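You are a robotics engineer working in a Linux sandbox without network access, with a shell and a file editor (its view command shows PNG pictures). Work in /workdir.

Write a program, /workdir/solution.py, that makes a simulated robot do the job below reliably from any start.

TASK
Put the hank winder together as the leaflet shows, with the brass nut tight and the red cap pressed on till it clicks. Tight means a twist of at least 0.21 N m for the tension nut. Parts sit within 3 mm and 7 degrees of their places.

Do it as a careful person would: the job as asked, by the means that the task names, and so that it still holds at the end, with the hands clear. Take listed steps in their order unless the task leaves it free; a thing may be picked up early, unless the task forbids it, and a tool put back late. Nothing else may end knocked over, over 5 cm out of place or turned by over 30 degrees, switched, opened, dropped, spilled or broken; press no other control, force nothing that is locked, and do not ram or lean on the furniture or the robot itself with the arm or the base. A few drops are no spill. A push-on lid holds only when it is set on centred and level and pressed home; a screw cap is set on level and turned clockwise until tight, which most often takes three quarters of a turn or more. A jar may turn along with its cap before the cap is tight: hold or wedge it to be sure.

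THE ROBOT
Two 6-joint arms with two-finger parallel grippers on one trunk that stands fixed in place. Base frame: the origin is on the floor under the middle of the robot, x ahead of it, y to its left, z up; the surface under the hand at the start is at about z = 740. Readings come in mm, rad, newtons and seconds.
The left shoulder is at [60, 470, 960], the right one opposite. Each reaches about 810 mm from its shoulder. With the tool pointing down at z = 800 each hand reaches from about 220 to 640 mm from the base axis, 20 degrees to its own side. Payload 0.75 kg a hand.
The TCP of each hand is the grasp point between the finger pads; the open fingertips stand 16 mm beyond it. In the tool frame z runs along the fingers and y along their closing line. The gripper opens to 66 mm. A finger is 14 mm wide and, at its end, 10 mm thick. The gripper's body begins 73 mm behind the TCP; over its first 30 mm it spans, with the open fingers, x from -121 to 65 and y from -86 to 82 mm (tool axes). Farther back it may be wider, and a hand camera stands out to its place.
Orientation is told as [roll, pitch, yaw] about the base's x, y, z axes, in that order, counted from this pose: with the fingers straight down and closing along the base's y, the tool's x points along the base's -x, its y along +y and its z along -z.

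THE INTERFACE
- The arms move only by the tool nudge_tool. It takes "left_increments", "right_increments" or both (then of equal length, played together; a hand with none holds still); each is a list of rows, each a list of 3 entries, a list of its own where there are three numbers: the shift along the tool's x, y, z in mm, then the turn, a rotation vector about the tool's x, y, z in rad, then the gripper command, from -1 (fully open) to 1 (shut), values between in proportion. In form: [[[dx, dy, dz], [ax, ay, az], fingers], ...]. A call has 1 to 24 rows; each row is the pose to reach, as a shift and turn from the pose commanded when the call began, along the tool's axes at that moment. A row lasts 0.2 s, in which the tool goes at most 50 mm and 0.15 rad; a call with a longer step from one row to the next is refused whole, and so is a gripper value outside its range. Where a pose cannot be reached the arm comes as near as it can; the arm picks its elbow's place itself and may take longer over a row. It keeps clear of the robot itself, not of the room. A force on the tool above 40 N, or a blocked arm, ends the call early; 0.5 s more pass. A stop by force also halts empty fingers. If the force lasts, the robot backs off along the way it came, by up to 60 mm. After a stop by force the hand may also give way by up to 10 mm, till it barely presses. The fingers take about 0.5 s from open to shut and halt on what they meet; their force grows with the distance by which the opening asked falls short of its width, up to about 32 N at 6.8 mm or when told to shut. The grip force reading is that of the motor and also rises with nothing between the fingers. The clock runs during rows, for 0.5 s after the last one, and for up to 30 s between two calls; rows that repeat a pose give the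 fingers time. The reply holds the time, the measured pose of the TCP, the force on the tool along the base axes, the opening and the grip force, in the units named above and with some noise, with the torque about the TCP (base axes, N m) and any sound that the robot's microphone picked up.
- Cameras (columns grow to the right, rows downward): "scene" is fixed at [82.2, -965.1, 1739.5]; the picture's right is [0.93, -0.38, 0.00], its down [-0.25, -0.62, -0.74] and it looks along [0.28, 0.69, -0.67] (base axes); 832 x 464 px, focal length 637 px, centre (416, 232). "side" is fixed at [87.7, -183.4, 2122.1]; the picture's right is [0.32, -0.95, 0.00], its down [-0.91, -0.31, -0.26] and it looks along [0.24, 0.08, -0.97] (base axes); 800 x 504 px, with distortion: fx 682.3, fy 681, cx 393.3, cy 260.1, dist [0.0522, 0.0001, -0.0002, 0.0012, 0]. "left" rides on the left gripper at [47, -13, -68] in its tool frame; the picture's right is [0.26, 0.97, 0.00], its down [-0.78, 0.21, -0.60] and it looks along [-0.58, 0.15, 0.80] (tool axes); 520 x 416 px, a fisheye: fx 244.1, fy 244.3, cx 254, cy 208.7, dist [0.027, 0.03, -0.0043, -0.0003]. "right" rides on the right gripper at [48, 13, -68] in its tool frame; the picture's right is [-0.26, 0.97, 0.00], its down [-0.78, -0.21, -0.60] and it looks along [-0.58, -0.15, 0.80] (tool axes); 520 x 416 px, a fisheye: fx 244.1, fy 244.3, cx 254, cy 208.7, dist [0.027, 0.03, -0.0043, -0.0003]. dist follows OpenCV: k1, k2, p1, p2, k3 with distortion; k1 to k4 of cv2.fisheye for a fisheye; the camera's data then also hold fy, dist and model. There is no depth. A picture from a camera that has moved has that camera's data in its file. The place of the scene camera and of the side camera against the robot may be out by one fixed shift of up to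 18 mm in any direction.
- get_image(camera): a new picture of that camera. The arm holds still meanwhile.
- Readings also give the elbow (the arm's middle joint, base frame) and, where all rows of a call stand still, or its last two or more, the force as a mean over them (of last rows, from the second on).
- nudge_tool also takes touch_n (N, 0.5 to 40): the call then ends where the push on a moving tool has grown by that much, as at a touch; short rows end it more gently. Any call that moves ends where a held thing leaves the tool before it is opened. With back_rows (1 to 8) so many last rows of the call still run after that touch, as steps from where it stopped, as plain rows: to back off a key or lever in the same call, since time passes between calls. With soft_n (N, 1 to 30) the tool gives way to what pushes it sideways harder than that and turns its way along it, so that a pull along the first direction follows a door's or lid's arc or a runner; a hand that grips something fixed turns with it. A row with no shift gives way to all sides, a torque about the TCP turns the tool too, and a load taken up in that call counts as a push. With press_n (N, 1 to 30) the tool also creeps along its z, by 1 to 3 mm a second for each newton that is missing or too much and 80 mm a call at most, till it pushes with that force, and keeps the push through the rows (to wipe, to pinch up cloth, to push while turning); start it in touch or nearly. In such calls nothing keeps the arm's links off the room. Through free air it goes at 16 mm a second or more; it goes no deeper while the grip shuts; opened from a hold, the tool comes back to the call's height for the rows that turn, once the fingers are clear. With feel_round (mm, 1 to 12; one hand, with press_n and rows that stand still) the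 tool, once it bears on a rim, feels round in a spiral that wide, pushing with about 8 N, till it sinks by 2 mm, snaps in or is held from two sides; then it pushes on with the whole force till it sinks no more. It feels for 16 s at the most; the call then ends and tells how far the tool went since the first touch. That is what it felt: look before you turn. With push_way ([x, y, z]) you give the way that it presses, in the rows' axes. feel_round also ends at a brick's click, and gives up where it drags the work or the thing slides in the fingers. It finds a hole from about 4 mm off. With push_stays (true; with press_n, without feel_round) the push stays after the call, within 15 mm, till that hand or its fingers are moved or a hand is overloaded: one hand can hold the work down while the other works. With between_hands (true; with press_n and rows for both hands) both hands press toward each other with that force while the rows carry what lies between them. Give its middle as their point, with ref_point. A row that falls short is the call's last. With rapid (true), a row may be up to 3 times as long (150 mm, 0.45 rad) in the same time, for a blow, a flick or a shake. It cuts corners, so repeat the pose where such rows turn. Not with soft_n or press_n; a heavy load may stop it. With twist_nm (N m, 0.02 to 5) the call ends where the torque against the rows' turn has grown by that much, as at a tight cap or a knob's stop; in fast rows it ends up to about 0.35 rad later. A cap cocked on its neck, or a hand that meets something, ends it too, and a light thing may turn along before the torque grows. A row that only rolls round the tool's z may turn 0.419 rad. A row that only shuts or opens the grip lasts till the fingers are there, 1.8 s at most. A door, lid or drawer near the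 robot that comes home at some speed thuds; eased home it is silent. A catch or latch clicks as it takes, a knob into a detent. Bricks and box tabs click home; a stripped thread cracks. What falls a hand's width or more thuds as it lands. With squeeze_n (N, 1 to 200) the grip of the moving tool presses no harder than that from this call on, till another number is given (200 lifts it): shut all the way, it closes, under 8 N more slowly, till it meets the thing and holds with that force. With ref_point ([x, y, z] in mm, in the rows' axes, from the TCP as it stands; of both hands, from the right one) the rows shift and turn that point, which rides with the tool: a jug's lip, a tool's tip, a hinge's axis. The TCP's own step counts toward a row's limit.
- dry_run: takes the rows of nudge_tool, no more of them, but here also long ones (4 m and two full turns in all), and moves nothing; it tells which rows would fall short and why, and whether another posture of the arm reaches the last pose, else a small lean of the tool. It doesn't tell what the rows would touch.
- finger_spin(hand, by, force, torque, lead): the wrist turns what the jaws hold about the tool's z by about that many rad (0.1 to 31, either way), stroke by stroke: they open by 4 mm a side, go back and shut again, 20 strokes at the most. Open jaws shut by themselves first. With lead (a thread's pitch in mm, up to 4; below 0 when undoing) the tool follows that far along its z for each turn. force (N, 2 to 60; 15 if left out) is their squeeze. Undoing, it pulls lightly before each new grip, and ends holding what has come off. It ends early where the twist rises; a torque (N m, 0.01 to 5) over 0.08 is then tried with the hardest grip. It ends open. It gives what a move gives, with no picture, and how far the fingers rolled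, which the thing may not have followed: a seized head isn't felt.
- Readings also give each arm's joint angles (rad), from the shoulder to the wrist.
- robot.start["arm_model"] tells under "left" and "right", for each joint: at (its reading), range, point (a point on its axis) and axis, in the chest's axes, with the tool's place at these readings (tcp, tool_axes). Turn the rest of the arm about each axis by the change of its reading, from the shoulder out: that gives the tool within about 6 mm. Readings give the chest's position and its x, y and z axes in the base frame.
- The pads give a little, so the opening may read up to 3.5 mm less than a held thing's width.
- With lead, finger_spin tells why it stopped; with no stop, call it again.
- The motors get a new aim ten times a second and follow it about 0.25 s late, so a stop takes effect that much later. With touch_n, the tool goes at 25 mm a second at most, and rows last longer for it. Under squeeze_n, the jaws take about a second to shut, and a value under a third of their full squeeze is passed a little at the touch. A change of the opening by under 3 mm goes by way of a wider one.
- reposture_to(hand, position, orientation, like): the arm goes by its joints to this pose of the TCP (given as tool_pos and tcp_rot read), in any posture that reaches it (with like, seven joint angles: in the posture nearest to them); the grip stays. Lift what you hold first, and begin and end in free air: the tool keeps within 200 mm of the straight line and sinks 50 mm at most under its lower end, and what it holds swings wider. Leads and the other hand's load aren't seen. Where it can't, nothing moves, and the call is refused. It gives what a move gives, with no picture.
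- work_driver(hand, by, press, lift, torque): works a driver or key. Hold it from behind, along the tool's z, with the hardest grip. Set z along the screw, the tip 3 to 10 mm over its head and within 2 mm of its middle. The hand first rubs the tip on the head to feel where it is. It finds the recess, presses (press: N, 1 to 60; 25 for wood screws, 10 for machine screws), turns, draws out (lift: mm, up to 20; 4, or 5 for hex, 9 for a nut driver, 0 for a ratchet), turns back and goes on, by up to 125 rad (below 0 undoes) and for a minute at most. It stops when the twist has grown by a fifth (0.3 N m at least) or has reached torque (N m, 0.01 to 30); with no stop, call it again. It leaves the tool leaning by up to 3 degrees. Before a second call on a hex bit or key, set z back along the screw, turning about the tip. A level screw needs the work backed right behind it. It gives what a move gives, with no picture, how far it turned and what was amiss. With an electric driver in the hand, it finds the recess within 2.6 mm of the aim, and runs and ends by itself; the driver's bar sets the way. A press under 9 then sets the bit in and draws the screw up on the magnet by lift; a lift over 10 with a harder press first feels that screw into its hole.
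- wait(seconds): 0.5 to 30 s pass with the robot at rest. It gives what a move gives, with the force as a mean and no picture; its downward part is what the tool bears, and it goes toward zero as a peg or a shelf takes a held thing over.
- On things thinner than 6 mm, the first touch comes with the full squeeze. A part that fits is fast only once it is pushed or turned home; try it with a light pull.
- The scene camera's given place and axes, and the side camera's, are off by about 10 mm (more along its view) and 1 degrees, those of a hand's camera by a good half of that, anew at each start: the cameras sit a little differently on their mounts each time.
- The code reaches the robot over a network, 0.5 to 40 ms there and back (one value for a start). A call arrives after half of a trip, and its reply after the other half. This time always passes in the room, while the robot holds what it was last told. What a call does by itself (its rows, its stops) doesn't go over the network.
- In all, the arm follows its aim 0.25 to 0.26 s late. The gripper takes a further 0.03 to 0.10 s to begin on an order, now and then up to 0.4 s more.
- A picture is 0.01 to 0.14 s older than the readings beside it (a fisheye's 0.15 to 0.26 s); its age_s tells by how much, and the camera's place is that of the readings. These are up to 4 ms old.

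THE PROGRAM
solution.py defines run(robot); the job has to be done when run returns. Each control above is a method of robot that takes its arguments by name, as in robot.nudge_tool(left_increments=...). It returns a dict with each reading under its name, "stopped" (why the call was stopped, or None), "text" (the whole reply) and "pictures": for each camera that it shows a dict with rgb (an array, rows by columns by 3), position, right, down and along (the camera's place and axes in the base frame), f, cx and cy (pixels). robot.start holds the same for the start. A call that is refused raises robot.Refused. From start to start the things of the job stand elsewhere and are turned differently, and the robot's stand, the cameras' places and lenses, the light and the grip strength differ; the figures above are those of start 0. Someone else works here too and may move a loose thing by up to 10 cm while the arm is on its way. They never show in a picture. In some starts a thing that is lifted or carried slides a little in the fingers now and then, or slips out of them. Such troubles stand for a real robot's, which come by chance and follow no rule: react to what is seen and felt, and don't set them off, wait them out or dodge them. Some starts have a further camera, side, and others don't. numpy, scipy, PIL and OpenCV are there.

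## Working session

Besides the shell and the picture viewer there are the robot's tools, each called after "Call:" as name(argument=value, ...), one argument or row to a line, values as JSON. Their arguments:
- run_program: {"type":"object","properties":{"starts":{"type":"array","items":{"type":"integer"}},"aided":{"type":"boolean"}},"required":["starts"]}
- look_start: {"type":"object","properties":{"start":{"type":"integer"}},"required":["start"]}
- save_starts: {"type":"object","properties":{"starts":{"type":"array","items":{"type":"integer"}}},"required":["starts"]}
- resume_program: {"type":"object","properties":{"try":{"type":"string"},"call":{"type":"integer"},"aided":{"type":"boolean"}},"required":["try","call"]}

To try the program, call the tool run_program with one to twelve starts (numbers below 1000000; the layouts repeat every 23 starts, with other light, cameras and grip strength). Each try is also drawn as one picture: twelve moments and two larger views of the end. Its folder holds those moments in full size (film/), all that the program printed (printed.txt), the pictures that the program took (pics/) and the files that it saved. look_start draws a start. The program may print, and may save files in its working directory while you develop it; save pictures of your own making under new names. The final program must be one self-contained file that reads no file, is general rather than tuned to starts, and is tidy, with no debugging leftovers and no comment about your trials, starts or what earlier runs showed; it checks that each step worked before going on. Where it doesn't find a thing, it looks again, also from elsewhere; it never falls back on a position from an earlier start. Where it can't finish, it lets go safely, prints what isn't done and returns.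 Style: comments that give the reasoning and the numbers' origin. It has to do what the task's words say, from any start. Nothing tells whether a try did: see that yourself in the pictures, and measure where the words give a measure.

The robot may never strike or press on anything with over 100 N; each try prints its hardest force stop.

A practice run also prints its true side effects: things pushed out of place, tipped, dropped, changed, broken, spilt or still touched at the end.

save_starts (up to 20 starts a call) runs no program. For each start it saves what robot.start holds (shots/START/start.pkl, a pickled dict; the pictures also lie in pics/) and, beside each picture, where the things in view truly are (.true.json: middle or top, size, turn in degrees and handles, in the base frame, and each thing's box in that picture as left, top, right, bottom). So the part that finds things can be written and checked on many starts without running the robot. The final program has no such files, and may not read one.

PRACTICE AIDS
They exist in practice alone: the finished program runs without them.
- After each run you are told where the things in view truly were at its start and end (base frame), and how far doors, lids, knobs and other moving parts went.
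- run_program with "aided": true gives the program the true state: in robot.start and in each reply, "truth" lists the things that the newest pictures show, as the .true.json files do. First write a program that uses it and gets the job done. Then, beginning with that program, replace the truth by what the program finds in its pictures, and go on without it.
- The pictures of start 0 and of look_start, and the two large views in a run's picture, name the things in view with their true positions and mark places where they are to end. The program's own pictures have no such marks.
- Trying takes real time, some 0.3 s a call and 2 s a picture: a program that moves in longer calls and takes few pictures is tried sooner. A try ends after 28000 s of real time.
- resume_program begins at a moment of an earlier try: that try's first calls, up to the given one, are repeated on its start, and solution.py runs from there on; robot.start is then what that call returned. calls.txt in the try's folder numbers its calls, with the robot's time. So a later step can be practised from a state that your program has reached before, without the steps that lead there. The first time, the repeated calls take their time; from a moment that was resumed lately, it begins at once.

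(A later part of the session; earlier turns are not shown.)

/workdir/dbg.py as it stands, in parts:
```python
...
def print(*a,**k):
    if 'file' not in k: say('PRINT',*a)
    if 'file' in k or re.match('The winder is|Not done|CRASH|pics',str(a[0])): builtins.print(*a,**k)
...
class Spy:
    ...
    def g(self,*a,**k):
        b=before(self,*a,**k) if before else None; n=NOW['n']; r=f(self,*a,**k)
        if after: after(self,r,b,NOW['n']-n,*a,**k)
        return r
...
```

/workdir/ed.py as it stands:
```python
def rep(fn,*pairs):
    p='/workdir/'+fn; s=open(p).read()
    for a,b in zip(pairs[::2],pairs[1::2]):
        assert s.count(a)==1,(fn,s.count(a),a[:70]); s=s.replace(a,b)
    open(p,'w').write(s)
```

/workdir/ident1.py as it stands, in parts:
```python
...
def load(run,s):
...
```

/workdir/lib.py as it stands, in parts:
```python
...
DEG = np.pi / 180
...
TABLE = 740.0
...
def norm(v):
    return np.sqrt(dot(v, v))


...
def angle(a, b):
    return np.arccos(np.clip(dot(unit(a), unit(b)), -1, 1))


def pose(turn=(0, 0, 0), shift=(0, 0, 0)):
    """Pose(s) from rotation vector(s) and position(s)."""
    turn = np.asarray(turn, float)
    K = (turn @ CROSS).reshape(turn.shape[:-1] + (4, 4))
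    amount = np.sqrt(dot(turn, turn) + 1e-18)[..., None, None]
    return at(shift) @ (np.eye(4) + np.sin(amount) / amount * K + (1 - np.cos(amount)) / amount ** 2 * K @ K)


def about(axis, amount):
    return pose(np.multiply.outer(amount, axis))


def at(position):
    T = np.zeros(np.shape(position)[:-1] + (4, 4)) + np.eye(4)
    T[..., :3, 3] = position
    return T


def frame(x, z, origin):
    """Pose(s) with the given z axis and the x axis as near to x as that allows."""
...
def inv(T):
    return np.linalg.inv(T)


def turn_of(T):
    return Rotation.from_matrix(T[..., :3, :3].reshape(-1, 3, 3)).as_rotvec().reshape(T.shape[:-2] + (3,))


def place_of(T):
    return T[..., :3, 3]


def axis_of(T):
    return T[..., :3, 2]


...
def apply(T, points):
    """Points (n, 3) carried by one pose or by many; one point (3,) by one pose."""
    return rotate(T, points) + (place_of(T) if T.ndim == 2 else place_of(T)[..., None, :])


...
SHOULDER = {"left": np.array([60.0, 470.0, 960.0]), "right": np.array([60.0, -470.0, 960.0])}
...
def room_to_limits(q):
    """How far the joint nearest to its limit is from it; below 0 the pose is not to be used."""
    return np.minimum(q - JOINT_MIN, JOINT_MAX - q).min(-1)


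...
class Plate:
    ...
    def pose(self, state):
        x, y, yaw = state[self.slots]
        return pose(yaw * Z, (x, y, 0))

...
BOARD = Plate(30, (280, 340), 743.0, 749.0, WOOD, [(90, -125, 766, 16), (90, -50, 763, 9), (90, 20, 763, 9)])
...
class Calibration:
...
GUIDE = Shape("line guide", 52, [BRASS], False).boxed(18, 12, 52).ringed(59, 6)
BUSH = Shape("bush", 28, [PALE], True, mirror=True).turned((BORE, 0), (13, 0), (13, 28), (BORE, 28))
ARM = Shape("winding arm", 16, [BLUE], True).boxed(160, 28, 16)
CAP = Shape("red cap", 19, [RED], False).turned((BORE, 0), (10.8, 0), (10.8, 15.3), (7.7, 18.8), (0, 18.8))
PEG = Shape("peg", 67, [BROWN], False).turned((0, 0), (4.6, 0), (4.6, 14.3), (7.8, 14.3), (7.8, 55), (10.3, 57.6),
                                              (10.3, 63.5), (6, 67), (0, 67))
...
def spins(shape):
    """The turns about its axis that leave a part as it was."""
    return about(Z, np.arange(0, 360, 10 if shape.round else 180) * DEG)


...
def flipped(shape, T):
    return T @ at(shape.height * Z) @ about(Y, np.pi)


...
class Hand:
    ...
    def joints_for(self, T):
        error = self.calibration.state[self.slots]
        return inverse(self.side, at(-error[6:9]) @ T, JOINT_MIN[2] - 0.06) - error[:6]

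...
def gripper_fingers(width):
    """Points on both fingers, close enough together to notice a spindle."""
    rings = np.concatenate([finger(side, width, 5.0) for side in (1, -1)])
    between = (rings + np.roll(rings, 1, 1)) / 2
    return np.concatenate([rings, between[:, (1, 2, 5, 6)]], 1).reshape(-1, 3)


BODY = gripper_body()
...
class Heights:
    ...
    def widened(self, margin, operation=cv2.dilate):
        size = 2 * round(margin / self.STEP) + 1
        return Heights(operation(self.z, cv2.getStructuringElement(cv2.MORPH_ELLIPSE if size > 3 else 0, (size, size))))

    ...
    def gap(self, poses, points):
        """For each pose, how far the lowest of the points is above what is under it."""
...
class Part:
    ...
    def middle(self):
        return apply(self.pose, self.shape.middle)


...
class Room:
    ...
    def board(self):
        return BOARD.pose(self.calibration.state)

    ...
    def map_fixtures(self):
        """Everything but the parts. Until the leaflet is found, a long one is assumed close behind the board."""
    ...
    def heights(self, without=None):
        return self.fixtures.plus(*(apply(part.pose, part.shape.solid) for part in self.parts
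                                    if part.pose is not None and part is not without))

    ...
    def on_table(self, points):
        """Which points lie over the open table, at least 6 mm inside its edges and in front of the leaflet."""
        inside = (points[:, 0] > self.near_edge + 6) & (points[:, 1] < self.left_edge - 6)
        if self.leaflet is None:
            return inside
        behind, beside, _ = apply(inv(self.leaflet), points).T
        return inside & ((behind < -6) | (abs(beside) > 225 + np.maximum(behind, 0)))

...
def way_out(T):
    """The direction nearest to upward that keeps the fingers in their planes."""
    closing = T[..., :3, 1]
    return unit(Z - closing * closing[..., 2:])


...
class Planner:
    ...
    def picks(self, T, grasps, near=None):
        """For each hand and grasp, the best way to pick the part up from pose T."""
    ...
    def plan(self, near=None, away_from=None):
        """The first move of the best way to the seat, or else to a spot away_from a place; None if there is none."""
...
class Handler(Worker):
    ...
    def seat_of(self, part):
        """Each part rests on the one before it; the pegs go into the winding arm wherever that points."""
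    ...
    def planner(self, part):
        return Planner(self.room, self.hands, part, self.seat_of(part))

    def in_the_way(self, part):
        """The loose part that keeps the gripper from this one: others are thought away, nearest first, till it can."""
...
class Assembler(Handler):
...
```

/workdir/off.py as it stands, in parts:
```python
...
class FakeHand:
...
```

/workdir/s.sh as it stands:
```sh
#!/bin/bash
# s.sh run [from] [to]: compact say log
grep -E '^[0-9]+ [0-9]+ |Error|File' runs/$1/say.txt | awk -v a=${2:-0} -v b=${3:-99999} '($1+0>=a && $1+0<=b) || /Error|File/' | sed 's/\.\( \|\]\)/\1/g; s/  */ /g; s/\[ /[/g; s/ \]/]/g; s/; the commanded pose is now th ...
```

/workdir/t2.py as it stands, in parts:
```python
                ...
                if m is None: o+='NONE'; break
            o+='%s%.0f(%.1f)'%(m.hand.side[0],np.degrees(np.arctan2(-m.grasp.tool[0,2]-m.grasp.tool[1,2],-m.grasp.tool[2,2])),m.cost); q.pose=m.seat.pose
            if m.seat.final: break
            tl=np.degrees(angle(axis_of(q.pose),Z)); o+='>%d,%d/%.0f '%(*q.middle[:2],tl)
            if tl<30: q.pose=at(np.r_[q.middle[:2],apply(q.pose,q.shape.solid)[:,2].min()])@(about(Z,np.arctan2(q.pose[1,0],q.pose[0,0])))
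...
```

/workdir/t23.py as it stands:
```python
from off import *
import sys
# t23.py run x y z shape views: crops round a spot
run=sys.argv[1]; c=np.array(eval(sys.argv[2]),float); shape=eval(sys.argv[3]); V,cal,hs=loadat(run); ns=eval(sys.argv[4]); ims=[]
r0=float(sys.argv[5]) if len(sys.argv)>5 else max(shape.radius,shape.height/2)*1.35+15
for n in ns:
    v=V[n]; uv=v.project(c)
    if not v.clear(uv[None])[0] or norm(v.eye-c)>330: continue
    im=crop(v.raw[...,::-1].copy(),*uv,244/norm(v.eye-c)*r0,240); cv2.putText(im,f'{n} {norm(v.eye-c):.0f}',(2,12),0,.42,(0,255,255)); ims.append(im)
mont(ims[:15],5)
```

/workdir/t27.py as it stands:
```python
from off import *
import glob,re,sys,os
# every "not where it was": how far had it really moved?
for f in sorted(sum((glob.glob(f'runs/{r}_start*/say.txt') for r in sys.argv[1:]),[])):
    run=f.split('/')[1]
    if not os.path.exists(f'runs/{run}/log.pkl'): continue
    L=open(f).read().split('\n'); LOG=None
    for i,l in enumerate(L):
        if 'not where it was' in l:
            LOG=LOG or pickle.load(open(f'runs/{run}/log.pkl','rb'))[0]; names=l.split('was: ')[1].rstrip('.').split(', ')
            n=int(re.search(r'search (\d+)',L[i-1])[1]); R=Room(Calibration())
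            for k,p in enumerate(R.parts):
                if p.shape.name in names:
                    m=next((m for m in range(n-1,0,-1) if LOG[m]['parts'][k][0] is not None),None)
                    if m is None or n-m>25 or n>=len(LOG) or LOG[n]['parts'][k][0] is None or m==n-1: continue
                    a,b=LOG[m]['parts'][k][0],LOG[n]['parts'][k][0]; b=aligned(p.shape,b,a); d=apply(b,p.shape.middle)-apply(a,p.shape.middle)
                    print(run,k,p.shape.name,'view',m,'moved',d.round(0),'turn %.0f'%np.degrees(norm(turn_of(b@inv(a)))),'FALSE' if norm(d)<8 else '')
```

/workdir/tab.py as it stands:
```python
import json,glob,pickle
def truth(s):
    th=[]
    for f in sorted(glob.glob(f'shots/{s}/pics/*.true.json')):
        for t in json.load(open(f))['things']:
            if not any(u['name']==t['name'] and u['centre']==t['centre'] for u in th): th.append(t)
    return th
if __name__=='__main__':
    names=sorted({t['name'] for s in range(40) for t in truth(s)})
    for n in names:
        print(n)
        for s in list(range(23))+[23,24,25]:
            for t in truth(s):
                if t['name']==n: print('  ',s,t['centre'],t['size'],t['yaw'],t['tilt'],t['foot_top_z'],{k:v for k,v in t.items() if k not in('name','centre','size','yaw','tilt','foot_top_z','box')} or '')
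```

```bash
cd /workdir && python - <<'E'
from tab import truth
import numpy as np
for s in range(23):
    th=truth(s); d={}
    for t in th: d.setdefault(t['name'],[]).append(t)
    b=d['winder parts board'][0]; c=np.array(b['centre'][:2]); a=np.radians(b['yaw']+90); R=np.array([[np.cos(a),np.sin(a)],[-np.sin(a),np.cos(a)]])
    f=lambda t:'%s z%d'%(np.round(R@(np.array(t['centre'][:2])-c)).astype(int).tolist(),t['centre'][2])
    print(s,'board',np.round(c).astype(int),round(b['yaw']+90),'pegs',[f(t) for t in d.get('hank peg',[])],'arm',[f(t)+' yaw %d'%t['yaw'] for t in d.get('winding arm',[])],'bush',[f(t) for t in d.get('arm bush',[])])
E
```

```text
0 board [470  -5] 0 pegs ['[-160, 187] z773', '[104, -221] z773'] arm ['[110, 103] z760 yaw 11'] bush ['[-19, 197] z754']
1 board [470  95] 0 pegs ['[65, 182] z773', '[107, -207] z773'] arm ['[-10, 40] z765 yaw -90'] bush ['[-168, 141] z753']
2 board [489 103] -2 pegs ['[44, -53] z782', '[-105, 179] z773'] arm ['[-10, 41] z765 yaw -92'] bush ['[-132, 22] z763']
3 board [476 148] 0 pegs ['[-176, -27] z773', '[133, -200] z773'] arm ['[-23, 95] z764 yaw -105'] bush ['[-170, 14] z753']
4 board [470  95] 0 pegs ['[167, 20] z773', '[76, -221] z773'] arm ['[151, -169] z756 yaw 176'] bush ['[-93, -200] z753']
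5 board [470  -5] 0 pegs ['[-118, -67] z782', '[150, 91] z773'] arm ['[-10, 40] z765 yaw -90'] bush ['[-171, -114] z753']
6 board [520  95] 0 pegs ['[59, 103] z782', '[-49, 107] z782'] arm ['[3, 30] z757 yaw -169'] bush ['[26, -50] z763']
7 board [470  95] 0 pegs ['[96, 166] z782', '[-172, -152] z773'] arm ['[102, -75] z757 yaw -180'] bush ['[-156, -91] z754']
8 board [470  -5] 0 pegs ['[-134, 147] z782', '[3, -30] z782'] arm ['[-39, 85] z762 yaw 101'] bush ['[-33, -103] z763']
9 board [470 195] 0 pegs ['[36, 185] z773', '[122, -83] z782'] arm ['[-39, -9] z762 yaw 95'] bush ['[47, -70] z763']
10 board [405  35] -1 pegs ['[48, 8] z782', '[-98, -69] z782'] arm ['[153, -171] z754 yaw -83'] bush ['[-18, 30] z763']
11 board [470  -5] 0 pegs ['[82, -215] z773', '[146, 174] z773'] arm ['[13, -1] z765 yaw -146'] bush ['[-131, 202] z754']
12 board [490  93] 3 pegs ['[-95, 153] z782', '[2, -104] z782'] arm ['[-193, -110] z748 yaw -91'] bush ['[94, -19] z763']
13 board [470  95] 0 pegs ['[180, 77] z773', '[175, 26] z773'] arm ['[18, -7] z762 yaw 72'] bush ['[-173, 93] z753']
14 board [470 195] 0 pegs ['[-97, 39] z782', '[155, 19] z773'] arm ['[81, 118] z764 yaw -20'] bush ['[-167, 46] z754']
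15 board [392  48] 0 pegs ['[-54, 63] z782', '[-107, -159] z782'] arm ['[40, 65] z761 yaw 71'] bush ['[-51, -101] z763']
16 board [529  36] -1 pegs ['[-131, 209] z773', '[-186, -34] z773'] arm ['[47, -38] z757 yaw -86'] bush ['[-131, 31] z763']
17 board [420 145] 0 pegs ['[-57, 121] z782', '[-146, 14] z773'] arm ['[6, 130] z761 yaw -98'] bush ['[216, 107] z754']
18 board [470  95] 0 pegs ['[27, -28] z782', '[147, 111] z773'] arm ['[-96, 193] z748 yaw 1'] bush ['[32, -66] z763']
19 board [400 159] 2 pegs ['[-118, 182] z773', '[195, 36] z773'] arm ['[-10, 77] z765 yaw 90'] bush ['[-116, -152] z763']
20 board [470  95] 0 pegs ['[-8, -15] z782', '[169, 90] z773'] arm ['[154, 160] z756 yaw -170'] bush ['[-44, 91] z763']
21 board [470  95] 0 pegs ['[-89, -168] z782', '[-91, -212] z773'] arm ['[167, -44] z748 yaw -96'] bush ['[-74, -27] z763']
22 board [470  45] 0 pegs ['[174, 63] z749', '[168, -74] z773'] arm ['[-10, 40] z765 yaw -90'] bush ['[-163, 140] z753']
```

```bash
cd /workdir && cat t3.py; python - <<'E'
from tab import truth
import pickle,glob
from lib import *
for t in truth(21): print({k:v for k,v in t.items() if k!='box'})
import os
for s in range(23):
    fs=[f for f in sorted(glob.glob(f'runs/01[5-8]_start*/log.pkl')) if int(f.split('start')[1].split('/')[0])%23==s]
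    th={t['name']:t for t in truth(s)}
    o=''
    for f in fs[::-1]:
        try:
            L,st,EX=pickle.load(open(f,'rb'))
            if 'room' in EX:
                T=EX['room'][0]; o=(place_of(T).round(),round(np.degrees(turn_of(T)[2])),EX['room'][1:],st[30:].round(2)); break
        except Exception as e: pass
    print(s,[ (n,t['centre'],t['yaw']) for n,t in th.items() if 'leaf' in n or 'base' in n],o)
E
```

```text
from off import *
import time,os
def getroom(s):
    V,cal,hs=getrun(s); room=Room(cal)
    if hasattr(V[0],'parts'):
        n=next(k for k,v in enumerate(V) if any(p[0] is not None for p in v.parts)); cal.state=V[n].state; V=V[:n]; [v.locate() for v in V]
    else: V=[v for v in V if v.tag!='grip'][::1 if len(V)<30 or s in(0,22) else 3]
    fn=f'v/room{s}.pkl'
    if os.path.exists(fn):
        room.leaflet,room.near_edge,room.left_edge,P=pickle.load(open(fn,'rb')); room.map_fixtures()
        for p,T in zip(room.parts,P): p.pose=T
    else:
        room.leaflet=find_leaflet(V); room.near_edge, room.left_edge = find_table(V, place_of(room.board)); room.map_fixtures(); room.find(room.parts,V)
        pickle.dump((room.leaflet,room.near_edge,room.left_edge,[p.pose for p in room.parts]),open(fn,'wb'))
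    return room,hs
def why(room,hs,p):
    sp=Space(room,p); shape=p.shape; T=p.pose
    if shape.round: T=frame(Z+1e-3*X,axis_of(T),place_of(T))
    poses=np.concatenate([side@spins(shape) for side in([T,flipped(shape,T)] if shape.reversible else [T])])
    print(shape.name,p.middle.round(),'tilt',np.degrees(angle(axis_of(T),Z)).round(),'axis',axis_of(p.pose),'x',p.pose[:3,0],'leaflet',place_of(room.leaflet).round(),'from leaflet',apply(inv(room.leaflet),p.middle).round())
    for h in hs.values():
        n=np.zeros(6,int); leans=set()
        for hold in HOLDS[shape]:
          for lean in Planner.LEANS:
            g=Grasp(shape,hold,lean); t=poses@g.tool
            t=t[axis_of(t)[:,2]<-np.cos(62*DEG)]; n[0]+=len(t)
            t=t[room_to_limits(h.joints_for(t))>0]; n[1]+=len(t)
            t=t[room_to_limits(h.joints_for(at(60*Z)@t))>0]; n[2]+=len(t)
            t=t[sp.tight.gap(t,gripper_fingers(g.opening))>1]; n[3]+=len(t)
            t=t[sp.tight.gap(at(15*way_out(t))@t,gripper_fingers(g.opening))>1]; n[4]+=len(t)
            t=t[sp.body.gap(t,BODY)>3]; n[5]+=len(t)
            if len(t): leans.add(round(lean/DEG))
        print('  ',h.side,norm((p.middle-SHOULDER[h.side])[:2]).round(),n,sorted(leans))
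if __name__=='__main__':
  for s,idx in((22,(8,9)),(0,(1,6,8,9)),(12,(4,))):
    room,hs=getroom(s)
    for i in idx: why(room,hs,room.parts[i])
{'name': 'cork drag washer', 'centre': [399.0, -28.0, 755.0], 'size': [42.0, 42.0, 12.0], 'yaw': -90.0, 'tilt': 0, 'foot_top_z': [749.0, 761.0]}
{'name': 'feed spool', 'centre': [359.0, 280.0, 766.0], 'size': [56.0, 56.0, 40.0], 'yaw': -62.0, 'tilt': 14, 'foot_top_z': [738.0, 794.0]}
{'name': 'tension cone', 'centre': [433.0, 271.0, 755.0], 'size': [36.0, 36.0, 16.0], 'yaw': 172.0, 'tilt': 27, 'foot_top_z': [738.0, 771.0]}
{'name': 'line guide', 'centre': [560.0, -30.0, 782.0], 'size': [12.0, 18.0, 66.0], 'yaw': -90.0, 'tilt': 0, 'foot_top_z': [749.0, 815.0]}
{'name': 'arm bush', 'centre': [396.0, 68.0, 763.0], 'size': [26.0, 26.0, 28.0], 'yaw': -173.0, 'tilt': 0, 'foot_top_z': [749.0, 777.0]}
{'name': 'winding arm', 'centre': [637.0, 51.0, 748.0], 'size': [160.0, 28.0, 16.0], 'yaw': -96.0, 'tilt': 0, 'foot_top_z': [740.0, 756.0]}
{'name': 'hank peg', 'centre': [381.0, -73.0, 782.0], 'size': [21.0, 21.0, 67.0], 'yaw': -175.0, 'tilt': 0, 'foot_top_z': [749.0, 816.0]}
{'name': 'hank peg', 'centre': [379.0, -117.0, 773.0], 'size': [21.0, 21.0, 67.0], 'yaw': 92.0, 'tilt': 0, 'foot_top_z': [740.0, 807.0]}
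{'name': 'tension nut', 'centre': [321.0, 169.0, 753.0], 'size': [32.0, 32.0, 19.0], 'yaw': -91.0, 'tilt': 43, 'foot_top_z': [736.0, 771.0]}
{'name': 'spindle cap', 'centre': [307.0, -158.0, 749.0], 'size': [22.0, 22.0, 19.0], 'yaw': 32.0, 'tilt': 0, 'foot_top_z': [740.0, 759.0]}
{'name': 'winder parts board', 'centre': [470.0, 95.0, 752.0], 'size': [340.0, 280.0, 25.0], 'yaw': -90.0, 'tilt': 0, 'foot_top_z': [740.0, 765.0]}
{'name': 'winder base', 'centre': [460.0, -265.0, 787.0], 'size': [310.0, 100.0, 94.0], 'yaw': -90.0, 'tilt': 0, 'foot_top_z': [740.0, 834.0]}
0 [] (array([ 759., -237.,  740.]), 3, (np.float64(285.0575569125956), np.float64(206.10327335863397)), array([ 4.7405e+02, -1.3400e+00, -1.0000e-02,  4.6170e+02, -3.6570e+02,
        0.0000e+00]))
1 [] (array([720., -56., 740.]), -15, (np.float64(281.1598396029973), np.float64(305.49195046750606)), array([ 469.9 ,   94.05,    0.  ,  459.67, -265.87,    0.  ]))
2 [('winder base', [460.0, -265.0, 787.0], -90.0)] (array([729., -29., 740.]), -11, (np.float64(284.03461467544923), np.float64(303.3074234397904)), array([ 4.9275e+02,  9.9740e+01, -3.0000e-02,  4.6052e+02, -2.6855e+02,
       -0.0000e+00]))
3 [('winder base', [460.0, -215.0, 787.0], -90.0)] (array([ 702., -173.,  740.]), 4, (np.float64(294.8147254087187), np.float64(354.8085630135727)), array([ 4.8718e+02,  1.4807e+02,  1.0000e-02,  4.6946e+02, -2.1522e+02,
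        2.0000e-02]))
4 [('winder base', [460.0, -265.0, 787.0], -90.0)] (array([ 741., -105.,  740.]), 2, (np.float64(283.72012309403624), np.float64(307.354135451733)), array([ 4.7282e+02,  9.6850e+01,  0.0000e+00,  4.6058e+02, -2.6381e+02,
        1.0000e-02]))
5 [('winder base', [460.0, -365.0, 787.0], -90.0)] (array([ 746., -293.,  740.]), 2, (np.float64(288.5753313270647), np.float64(204.47998183027758)), array([ 4.8543e+02, -8.8500e+00,  0.0000e+00,  4.6375e+02, -3.6721e+02,
        1.0000e-02]))
6 [('winder base', [510.0, -265.0, 787.0], -90.0)] (array([ 774., -114.,  740.]), -7, (np.float64(327.177463084422), np.float64(312.1383483554149)), array([ 5.1377e+02,  9.3950e+01, -1.0000e-02,  5.0644e+02, -2.6329e+02,
        0.0000e+00]))
7 [('winder base', [460.0, -265.0, 787.0], -90.0)] (array([ 757., -222.,  740.]), 6, (np.float64(277.9950108591004), np.float64(311.2272534766604)), array([ 4.6595e+02,  9.9090e+01,  1.0000e-02,  4.5842e+02, -2.5996e+02,
        1.0000e-02]))
8 [('winder base', [460.0, -365.0, 787.0], -90.0)] (array([ 703., -200.,  740.]), -9, (np.float64(274.5137864306991), np.float64(208.82426060935245)), array([ 4.6545e+02, -4.3000e-01, -0.0000e+00,  4.5296e+02, -3.6275e+02,
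        1.0000e-02]))
9 [('winder base', [460.0, -165.0, 787.0], -90.0)] (array([726., -89., 740.]), 11, (np.float64(280.2448795653582), np.float64(402.68746653934835)), array([ 469.53,  192.07,   -0.  ,  456.31, -167.58,   -0.  ]))
10 [('winder base', [410.0, -315.0, 787.0], -90.0)] (array([646., -92., 740.]), 11, (np.float64(233.32287025650186), np.float64(260.01518918350536)), array([ 4.0510e+02,  3.5690e+01, -1.0000e-02,  4.1244e+02, -3.1350e+02,
        1.0000e-02]))
11 [('winder base', [460.0, -365.0, 787.0], -90.0)] (array([687., -80., 740.]), -3, (np.float64(284.52877227786064), np.float64(210.39915600320649)), array([ 4.7507e+02,  3.1800e+00, -2.0000e-02,  4.6434e+02, -3.6115e+02,
        0.0000e+00]))
12 [('winder base', [460.0, -265.0, 787.0], -90.0)] (array([ 721., -192.,  740.]), 7, (np.float64(285.1782432562779), np.float64(310.5708119503852)), array([ 4.9463e+02,  9.5330e+01,  5.0000e-02,  4.6477e+02, -2.6294e+02,
        1.0000e-02]))
13 [('winder base', [460.0, -265.0, 787.0], -90.0)] (array([ 689., -184.,  740.]), 15, (np.float64(282.7027553839746), np.float64(302.98024938916933)), array([ 4.6612e+02,  8.9260e+01, -2.0000e-02,  4.5844e+02, -2.6875e+02,
       -0.0000e+00]))
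14 [('winder base', [460.0, -165.0, 787.0], -90.0)] (array([732.,  66., 740.]), 3, (np.float64(279.1490667369916), np.float64(407.14226963311603)), array([ 4.6732e+02,  1.9555e+02,  1.0000e-02,  4.5887e+02, -1.6422e+02,
        1.0000e-02]))
15 [('winder base', [410.0, -315.0, 787.0], -90.0)] (array([ 711., -107.,  740.]), -6, (np.float64(234.12696589329687), np.float64(258.51860983608805)), array([ 396.32,   48.23,    0.  ,  409.42, -316.68,    0.  ]))
16 [('winder base', [510.0, -315.0, 787.0], -90.0)] (array([742., -35., 740.]), 6, (np.float64(272.3526070256054), np.float64(261.86494085820885)), array([ 5.2500e+02,  3.7250e+01, -3.0000e-02,  5.1129e+02, -3.1324e+02,
        1.0000e-02]))
17 [('winder base', [410.0, -215.0, 787.0], -90.0), ('winder leaflet', [742.0, -30.0, 873.0], -93.0)] (array([654., -26., 740.]), -3, (np.float64(232.3384573824692), np.float64(359.9895321754388)), array([ 419.75,  147.98,   -0.  ,  409.91, -212.52,    0.  ]))
18 [('winder base', [460.0, -265.0, 787.0], -90.0)] (array([ 752., -153.,  740.]), 4, (np.float64(279.6307289349022), np.float64(310.23067636135596)), array([ 4.6657e+02,  9.8690e+01,  1.0000e-02,  4.5979e+02, -2.6142e+02,
        1.0000e-02]))
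19 [('winder base', [410.0, -215.0, 787.0], -90.0)] (array([685., -17., 740.]), 9, (np.float64(237.6149025209413), np.float64(353.1912064062378)), array([ 4.0614e+02,  1.5768e+02,  3.0000e-02,  4.1361e+02, -2.1609e+02,
       -0.0000e+00]))
20 [('winder base', [460.0, -265.0, 787.0], -90.0), ('winder leaflet', [759.0, -97.0, 873.0], -89.0)] (array([ 669., -111.,  740.]), 2, (np.float64(285.5492592677754), np.float64(303.3411107852795)), array([ 4.7388e+02,  9.2050e+01, -1.0000e-02,  4.6178e+02, -2.6733e+02,
       -0.0000e+00]))
21 [('winder base', [460.0, -265.0, 787.0], -90.0)] (array([746., -96., 740.]), 9, (np.float64(283.6062884371469), np.float64(306.7926710373655)), array([ 4.7299e+02,  9.4980e+01, -1.0000e-02,  4.6012e+02, -2.6521e+02,
        0.0000e+00]))
22 [('winder base', [460.0, -315.0, 787.0], -90.0)] (array([ 730., -276.,  740.]), 4, (np.float64(284.1913710146717), np.float64(256.222814877438)), array([ 4.7217e+02,  3.9820e+01, -1.0000e-02,  4.5859e+02, -3.2012e+02,
       -1.0000e-02]))
```

```bash
cd /workdir && cat > mc.py <<'E'
from t30 import *
def make(seed):
    r=np.random.default_rng(seed); cal=Calibration(); hs={s:FakeHand(s,cal) for s in SHOULDER}
    bx=460+r.choice([0,0,0,0,-50,50]); by=-265+r.choice([0,0,0,-100,100,50,-50])
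    cal.state[30:]=bx+10+r.normal()*8,by+360+r.normal()*5,r.normal()*.015,bx,by,0
    job=Assembler.__new__(Assembler); job.calibration=cal; job.room=room=Room(cal)
    room.leaflet=pose(r.uniform(-13,13)*DEG*Z,(bx+r.uniform(210,300),by+r.uniform(40,290),TABLE)); room.near_edge=bx-177; room.left_edge=by+572
    job.hands=[hs['right'],hs['left']]; job.right,job.left=job.hands
    for h in job.hands: h.q=np.array([0,-.47,2.1,0,1.5,0])
    room.map_fixtures()
    for k in (6,4,1,0,2,3,5,7,8,9):
        p=room.parts[k]; s=p.shape
        if s is GUIDE: p.pose=room.board@pose(90*DEG*Z,(90,-125,749)); continue
        H=room.heights(); W=H.widened(1)
        while True:
            xy=place_of(room.board)[:2]+(r.uniform(-190,200),r.uniform(-222,205))
            lying=r.random()<{BUSH:.3,PEG:.08,CAP:.05}.get(s,0)
            T=about(Z,r.uniform(0,6.3))@about(Y,lying*(84 if s is PEG else 90)*DEG)@at(-s.middle)
            level=749 if np.all(abs(apply(inv(room.board),np.r_[xy,0])[:2])<BOARD.half-3) else 740
            T=at(np.r_[xy,level-apply(T,s.solid)[:,2].min()])@T; P=apply(T,s.solid)
            if W.gap(T[None],s.solid)[0]>-.3 and room.on_table(np.r_[xy,0][None])[0] and (apply(inv(room.leaflet),P)[:,0]<-25).all(): break
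        p.pose=T
    return job
def play(job,verbose=False):
    out=[];bad=[]
    for p in job.room.parts:
        o=p.shape.name[-5:]+':'; done=False
        for k in range(6):
            m=job.planner(p).plan(); q=p
            if m is None:
                T=p.pose
                try: q,spot=job.in_the_way(p)
                except Trouble: p.pose=T; break
                m=job.planner(q).plan(None,spot); o+='[%s]'%q.shape.name[-5:]
                if m is None: break
            o+='%s%.0f(%.1f)'%(m.hand.side[0],np.degrees(m.grasp.lean),m.cost); q.pose=m.seat.pose
            if m.seat.final: done=True; break
            tl=np.degrees(angle(axis_of(q.pose),Z)); o+='>%d,%d/%.0f '%(*q.middle[:2],tl)
            if tl<30: q.pose=at(np.r_[q.middle[:2],apply(q.pose,q.shape.solid)[:,2].min()])@(about(Z,np.arctan2(q.pose[1,0],q.pose[0,0])))
        if not done:
            c=p.middle; bad.append('%d %s board%s leaf %.0f reach %.0f/%.0f tilt %.0f yaw %.0f'%(job.room.parts.index(p),o,apply(inv(job.room.board),c).round().astype(int).tolist(),apply(inv(job.room.leaflet),c)[0],*[norm((c-SHOULDER[s])[:2]) for s in('right','left')],np.degrees(angle(axis_of(p.pose),Z)),np.degrees(np.arctan2(*(p.pose[1::-1,0] if p.shape is ARM else p.pose[1::-1,2])))))
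        p.pose=job.seat_of(p).pose; p.fitted=True; job.nut_tight=job.room.parts[3].fitted; out.append(o)
    if verbose: print(' | '.join(out))
    return bad,sum(o.count('>') for o in out)
if __name__=='__main__':
    n=0;f=0;R=[]
    for seed in eval(sys.argv[1]):
        t=time.time(); bad,relays=play(make(seed),len(sys.argv)>2); n+=1; f+=bool(bad); R.append(relays)
        if bad: print(seed,*bad,sep='\n   ' if len(bad)>1 else ' ',flush=True)
    print(f,'of',n,'relays',np.mean(R),'cpu',time.process_time())
E
(timeout 560 python mc.py "range(0,40)" > v/mc_a.txt 2>&1 &); timeout 560 python mc.py "range(40,80)" > v/mc_b.txt 2>&1; sleep 5; cat v/mc_a.txt v/mc_b.txt
```

```text
0 7 d cap: board[177, -66, 750] leaf -90 reach 876/721 tilt 0 yaw 0
2 2 cone: board[188, 38, 748] leaf -66 reach 877/733 tilt 0 yaw 0
7 0 asher: board[197, -127, 746] leaf -97 reach 847/773 tilt 0 yaw 0
13
   3 nut:[d cap] board[191, -204, 750] leaf -110 reach 702/884 tilt 0 yaw 0
   6 g arm: board[184, 59, 748] leaf -168 reach 848/716 tilt 0 yaw -96
15 5 bush: board[83, -197, 754] leaf -129 reach 714/727 tilt 0 yaw 0
19
   1 spool: board[183, -63, 760] leaf -80 reach 783/743 tilt 0 yaw 0
   6 g arm: board[170, -200, 748] leaf -82 reach 691/821 tilt 0 yaw -85
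20 4 guide: board[90, -125, 775] leaf -113 reach 717/746 tilt 0 yaw 0
25 2 cone: board[176, -13, 748] leaf -52 reach 799/708 tilt 0 yaw 0
26
   0 asher: board[186, -37, 746] leaf -67 reach 761/800 tilt 0 yaw 0
   7 d cap: board[176, 63, 750] leaf -65 reach 814/731 tilt 0 yaw 0
27 3 nut: board[193, -215, 750] leaf -54 reach 755/778 tilt 0 yaw 0
29 3 nut: board[120, -153, 758] leaf -92 reach 710/785 tilt 0 yaw 0
30 0 asher: board[173, -121, 746] leaf -85 reach 734/773 tilt 0 yaw 0
32 1 spool: board[196, -11, 760] leaf -79 reach 864/766 tilt 0 yaw 0
36 3 nut: board[185, -122, 750] leaf -58 reach 738/775 tilt 0 yaw 0
39 3 nut: board[178, 107, 750] leaf -76 reach 859/741 tilt 0 yaw 0
15 of 40 relays 6.525 cpu 214.766944874
52
   2 cone: board[194, 6, 748] leaf -86 reach 938/709 tilt 0 yaw 0
   7 d cap: board[172, -57, 750] leaf -109 reach 878/716 tilt 0 yaw 0
54 0 asher: board[179, -110, 746] leaf -70 reach 752/757 tilt 0 yaw 0
71
   5 bush: board[118, -75, 762] leaf -97 reach 761/736 tilt 90 yaw 165
   7 d cap: board[164, -182, 750] leaf -37 reach 735/840 tilt 0 yaw 0
   8 peg: board[158, -58, 774] leaf -59 reach 802/759 tilt 0 yaw 0
72
   2 cone: board[87, -206, 748] leaf -149 reach 679/758 tilt 0 yaw 0
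   5 bush: board[129, -159, 763] leaf -101 reach 741/759 tilt 0 yaw 0
73 2 cone: board[175, 9, 748] leaf -154 reach 719/715 tilt 0 yaw 0
75 0 asher: board[163, -116, 746] leaf -103 reach 733/756 tilt 0 yaw 0
6 of 40 relays 6.725 cpu 211.321194829
```

```bash
cd /workdir && python - <<'E'
from tab import truth
from lib import *
R=[]
for s in range(23):
    th=truth(s); b=[t for t in th if t['name']=='winder parts board'][0]['centre']
    for t in th:
        if t['name'] in ('cork drag washer','feed spool','tension cone','line guide','arm bush','winding arm','hank peg','tension nut','spindle cap'):
            c=np.array(t['centre']); R.append((round(min(norm((c-SHOULDER[k])[:2]) for k in SHOULDER)),s,t['name'],c.round().tolist(),(c-b)[:2].round().tolist(),t['tilt']))
R.sort(reverse=True)
for r in R[:25]: print(r)
print(len(R))
E
grep -h -B1 'not where it was' runs/01[4-8]_start*/say.txt | grep -c search; python t27.py 014 015 016 017 | grep -v FALSE
```

```text
(727, 22, 'hank peg', [638.0, -29.0, 773.0], [168.0, -74.0], 0)
(726, 0, 'feed spool', [649.0, -45.0, 760.0], [179.0, -40.0], 0)
(724, 6, 'feed spool', [686.0, 106.0, 765.0], [166.0, 11.0], 10)
(713, 21, 'winding arm', [637.0, 51.0, 748.0], [167.0, -44.0], 0)
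(704, 6, 'line guide', [610.0, -30.0, 782.0], [90.0, -125.0], 0)
(703, 8, 'feed spool', [657.0, 98.0, 760.0], [187.0, 103.0], 0)
(695, 16, 'winding arm', [575.0, -3.0, 757.0], [46.0, -39.0], 0)
(692, 20, 'spindle cap', [608.0, 47.0, 758.0], [138.0, -48.0], 0)
(692, 3, 'tension cone', [614.0, 55.0, 757.0], [138.0, -93.0], 0)
(692, 1, 'feed spool', [623.0, 67.0, 766.0], [153.0, -28.0], 15)
(690, 3, 'hank peg', [609.0, -52.0, 773.0], [133.0, -200.0], 0)
(687, 22, 'hank peg', [644.0, 108.0, 749.0], [174.0, 63.0], 87)
(687, 4, 'winding arm', [621.0, -74.0, 756.0], [151.0, -169.0], 6)
(686, 12, 'line guide', [585.0, -28.0, 782.0], [95.0, -121.0], 0)
(682, 7, 'winding arm', [572.0, 20.0, 757.0], [102.0, -75.0], 0)
(682, 2, 'line guide', [576.0, -24.0, 782.0], [87.0, -127.0], 0)
(681, 13, 'hank peg', [645.0, 121.0, 773.0], [175.0, 26.0], 0)
(680, 16, 'tension nut', [651.0, -133.0, 758.0], [122.0, -169.0], 0)
(679, 5, 'hank peg', [620.0, 86.0, 773.0], [150.0, 91.0], 0)
(678, 8, 'cork drag washer', [614.0, -80.0, 754.0], [144.0, -75.0], 25)
(677, 4, 'hank peg', [637.0, 115.0, 773.0], [167.0, 20.0], 0)
(675, 3, 'line guide', [566.0, 23.0, 782.0], [90.0, -125.0], 0)
(674, 19, 'tension nut', [608.0, 78.0, 749.0], [208.0, -81.0], 0)
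(674, 9, 'tension cone', [694.0, 241.0, 748.0], [224.0, 46.0], 0)
(673, 16, 'line guide', [616.0, -91.0, 782.0], [87.0, -127.0], 0)
230
68
015_start17 4 line guide view 48 moved [ 26. -21. -17.] turn 94 
016_start5 9 peg view 104 moved [10. -2. -2.] turn 1 
016_start6 3 nut view 39 moved [-47.  21.   0.] turn 0 
017_start10 1 spool view 29 moved [ 21. -43.  -0.] turn 0 
017_start12 4 line guide view 66 moved [-2.  1.  9.] turn 2 
017_start13 2 cone view 50 moved [57. 44. -0.] turn 0 
017_start3 3 nut view 40 moved [58. 18.  0.] turn 0 
017_start9 1 spool view 26 moved [ 13. -51.  -0.] turn 0 
```

```bash
cd /workdir && python - <<'E'
from ed import rep
rep('mc.py',"and (apply(inv(room.leaflet),P)[:,0]<-25).all(): break","and (apply(inv(room.leaflet),P)[:,0]<-25).all() and min(norm(xy-S[:2]) for S in SHOULDER.values())<730: break")
rep('mc.py',"def play(",'''def why(job,p):
    pl=job.planner(p); sp=pl.space; shape=p.shape; T=p.pose; o=''
    if shape.round: T=frame(Z+1e-3*X,axis_of(T),place_of(T))
    poses=np.concatenate([side@spins(shape) for side in([T,flipped(shape,T)] if shape.reversible else [T])])
    if shape is ARM: poses=np.concatenate([poses @ at(shape.middle) @ about(X, skew * DEG) @ at(-shape.middle) for skew in (0,7, -7, 14, -14, 21, -21)])
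    for h in job.hands:
        n=np.zeros(5,int)
        for row in pl.grasps:
            t=(poses@np.array([g.tool for g in row])[:,None]).reshape(-1,4,4); g=row[0]
            t=t[axis_of(t)[:,2]<-np.cos(63*DEG)]
            t=t[room_to_limits(h.joints_for(t))>0]; n[0]+=len(t)
            t=t[room_to_limits(h.joints_for(at(60*Z)@t))>0]; n[1]+=len(t)
            t=t[sp.tight.gap(t,gripper_fingers(g.opening))>1]; n[2]+=len(t)
            t=t[sp.tight.gap(at(25*way_out(t))@t,gripper_fingers(g.opening))>1]; n[3]+=len(t)
            t=t[sp.body.gap(t,BODY)>2]; n[4]+=len(t)
        o+=' %s%s'%(h.side[0],n.tolist())
    return o+' picks %d'%len(pl.picks(p.pose,pl.grasps))
def play(''')
rep('mc.py',"else p.pose[1::-1,2])))))","else p.pose[1::-1,2]))))+why(job,p))")
E
(timeout 570 python mc.py "range(0,80)" > v/mc_a.txt 2>&1 &); timeout 570 python mc.py "range(80,160)" > v/mc_b.txt 2>&1; sleep 5; cat v/mc_a.txt v/mc_b.txt
```

```text
0 7 d cap: board[177, -66, 750] leaf -90 reach 876/721 tilt 0 yaw 0 r[0, 0, 0, 0, 0] l[63, 63, 0, 0, 0] picks 0
13
   3 nut:[d cap] board[191, -204, 750] leaf -110 reach 702/884 tilt 0 yaw 0 r[161, 151, 1, 1, 0] l[0, 0, 0, 0, 0] picks 0
   6 g arm: board[184, 59, 748] leaf -168 reach 848/716 tilt 0 yaw -96 r[0, 0, 0, 0, 0] l[0, 0, 0, 0, 0] picks 0
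15 5 bush: board[83, -197, 754] leaf -129 reach 714/727 tilt 0 yaw 0 r[192, 190, 30, 30, 0] l[74, 74, 32, 32, 0] picks 0
19 6 g arm: board[170, -200, 748] leaf -82 reach 691/821 tilt 0 yaw -85 r[60, 59, 0, 0, 0] l[0, 0, 0, 0, 0] picks 0
20 4 guide: board[90, -125, 775] leaf -113 reach 717/746 tilt 0 yaw 0 r[0, 0, 0, 0, 0] l[0, 0, 0, 0, 0] picks 0
25 2 cone: board[176, -13, 748] leaf -52 reach 799/708 tilt 0 yaw 0 r[0, 0, 0, 0, 0] l[84, 78, 4, 4, 0] picks 0
29 3 nut: board[120, -153, 758] leaf -92 reach 710/785 tilt 0 yaw 0 r[127, 126, 0, 0, 0] l[0, 0, 0, 0, 0] picks 0
32 7 d cap: board[194, 69, 750] leaf -75 reach 916/726 tilt 0 yaw 0 r[0, 0, 0, 0, 0] l[44, 42, 33, 33, 0] picks 0
52 2 cone: board[194, 6, 748] leaf -86 reach 938/709 tilt 0 yaw 0 r[0, 0, 0, 0, 0] l[74, 70, 13, 13, 0] picks 0
72 2 cone: board[87, -206, 748] leaf -149 reach 679/758 tilt 0 yaw 0 r[179, 179, 14, 14, 0] l[0, 0, 0, 0, 0] picks 0
73 2 cone: board[175, 9, 748] leaf -154 reach 719/715 tilt 0 yaw 0 r[48, 44, 0, 0, 0] l[59, 55, 0, 0, 0] picks 0
80
   4 guide: board[90, -125, 775] leaf -134 reach 729/709 tilt 0 yaw 0 r[0, 0, 0, 0, 0] l[0, 0, 0, 0, 0] picks 0
   8 peg: board[61, -161, 759] leaf -166 reach 683/710 tilt 84 yaw 17 r[320, 309, 4, 4, 0] l[144, 141, 0, 0, 0] picks 0
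86 5 bush: board[36, -187, 753] leaf -229 reach 692/675 tilt 90 yaw -14 r[368, 356, 0, 0, 0] l[564, 535, 0, 0, 0] picks 0
87 2 cone: board[162, 31, 748] leaf -64 reach 760/719 tilt 0 yaw 0 r[0, 0, 0, 0, 0] l[37, 37, 0, 0, 0] picks 0
101 0 asher: board[181, -30, 746] leaf -125 reach 755/730 tilt 0 yaw 0 r[0, 0, 0, 0, 0] l[14, 14, 4, 4, 0] picks 0
104 2 cone: board[195, -103, 748] leaf -70 reach 756/706 tilt 0 yaw 0 r[0, 0, 0, 0, 0] l[86, 80, 13, 13, 0] picks 0
111 0 asher: board[168, -135, 746] leaf -51 reach 714/766 tilt 0 yaw 0 r[165, 160, 0, 0, 0] l[0, 0, 0, 0, 0] picks 0
116 0 asher: board[168, -41, 746] leaf -85 reach 780/712 tilt 0 yaw 0 r[0, 0, 0, 0, 0] l[190, 178, 11, 11, 0] picks 0
122
   2 cone: board[129, -219, 748] leaf -128 reach 711/801 tilt 0 yaw 0 r[69, 64, 7, 7, 0] l[0, 0, 0, 0, 0] picks 0
   4 guide: board[90, -125, 775] leaf -155 reach 736/708 tilt 0 yaw 0 r[0, 0, 0, 0, 0] l[0, 0, 0, 0, 0] picks 0
124 4 guide: board[90, -125, 775] leaf -191 reach 727/710 tilt 0 yaw 0 r[0, 0, 0, 0, 0] l[0, 0, 0, 0, 0] picks 0
127 6 g arm: board[128, -107, 757] leaf -137 reach 696/710 tilt 0 yaw -29 r[0, 0, 0, 0, 0] l[539, 520, 0, 0, 0] picks 0
128 6 g arm: board[192, -187, 748] leaf -52 reach 719/713 tilt 0 yaw -103 r[257, 256, 13, 13, 0] l[0, 0, 0, 0, 0] picks 0
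143
   2 cone: board[134, -23, 757] leaf -115 reach 813/724 tilt 0 yaw 0 r[0, 0, 0, 0, 0] l[40, 38, 3, 3, 0] picks 0
   4 guide: board[90, -125, 775] leaf -167 reach 714/752 tilt 0 yaw 0 r[0, 0, 0, 0, 0] l[0, 0, 0, 0, 0] picks 0
146 4 guide: board[90, -125, 775] leaf -95 reach 732/711 tilt 0 yaw 0 r[0, 0, 0, 0, 0] l[0, 0, 0, 0, 0] picks 0
156 9 peg: board[168, 61, 750] leaf -113 reach 882/707 tilt 84 yaw 96 r[0, 0, 0, 0, 0] l[167, 146, 0, 0, 0] picks 0
159 7 d cap: board[97, -185, 750] leaf -169 reach 698/745 tilt 0 yaw 0 r[186, 183, 0, 0, 0] l[0, 0, 0, 0, 0] picks 0
15 of 80 relays 6.6875 cpu 461.066504611
```

```bash
cd /workdir && python t23.py 018_start21 "(381,-95,775)" PEG "range(36,60)" 70; ./s.sh 018_start21 290 380 | grep -v inhand | head -30
```

```text
295 556 MOVE 50 cone [347.1 16 757.3] tilt 0 r lean -0 z 6 cost 0.0 final
301 564 miss [-0.3 -1.3 -0.1]
303 567 took w 33.9
318 585 lower enter 2.5 from [0.6 0.9 14.4] to [0.5 -1.2 1.4] F 5
318 585 enter True calls 12 fr [1.2 1.1 0.6 1.5 0.9 0.6]
320 588 lower insert 12 from [0 0 14] to [0.4 -0 1.7] F 5
323 591 lower insert 3 from [-0 0.2 5.8] to [0.4 0 0.2] F 6
325 592 held 52 [0.7 -0.5 0.8] 
330 599 SEEN cone 53 
336 617 MOVE 54 nut [322.9 169.6 754.6] tilt 44 l lean 10 z 11 cost 2.6 relay tilt 0
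343 630 miss [0.2 -0.7 -0.7]
345 636 took w 30.4
358 660 lower set_down 2.5 from [-0.1 -0.6 20.5] to [1.1 -0.8 8.9] F 11
375 690 search 60 ['peg [375.2 -138.3 749.2] tilt 84']
375 690 PRINT The nut: not where it was: peg.
379 698 plates [473.3 94.7 -0 460.3 -266 -0]
```

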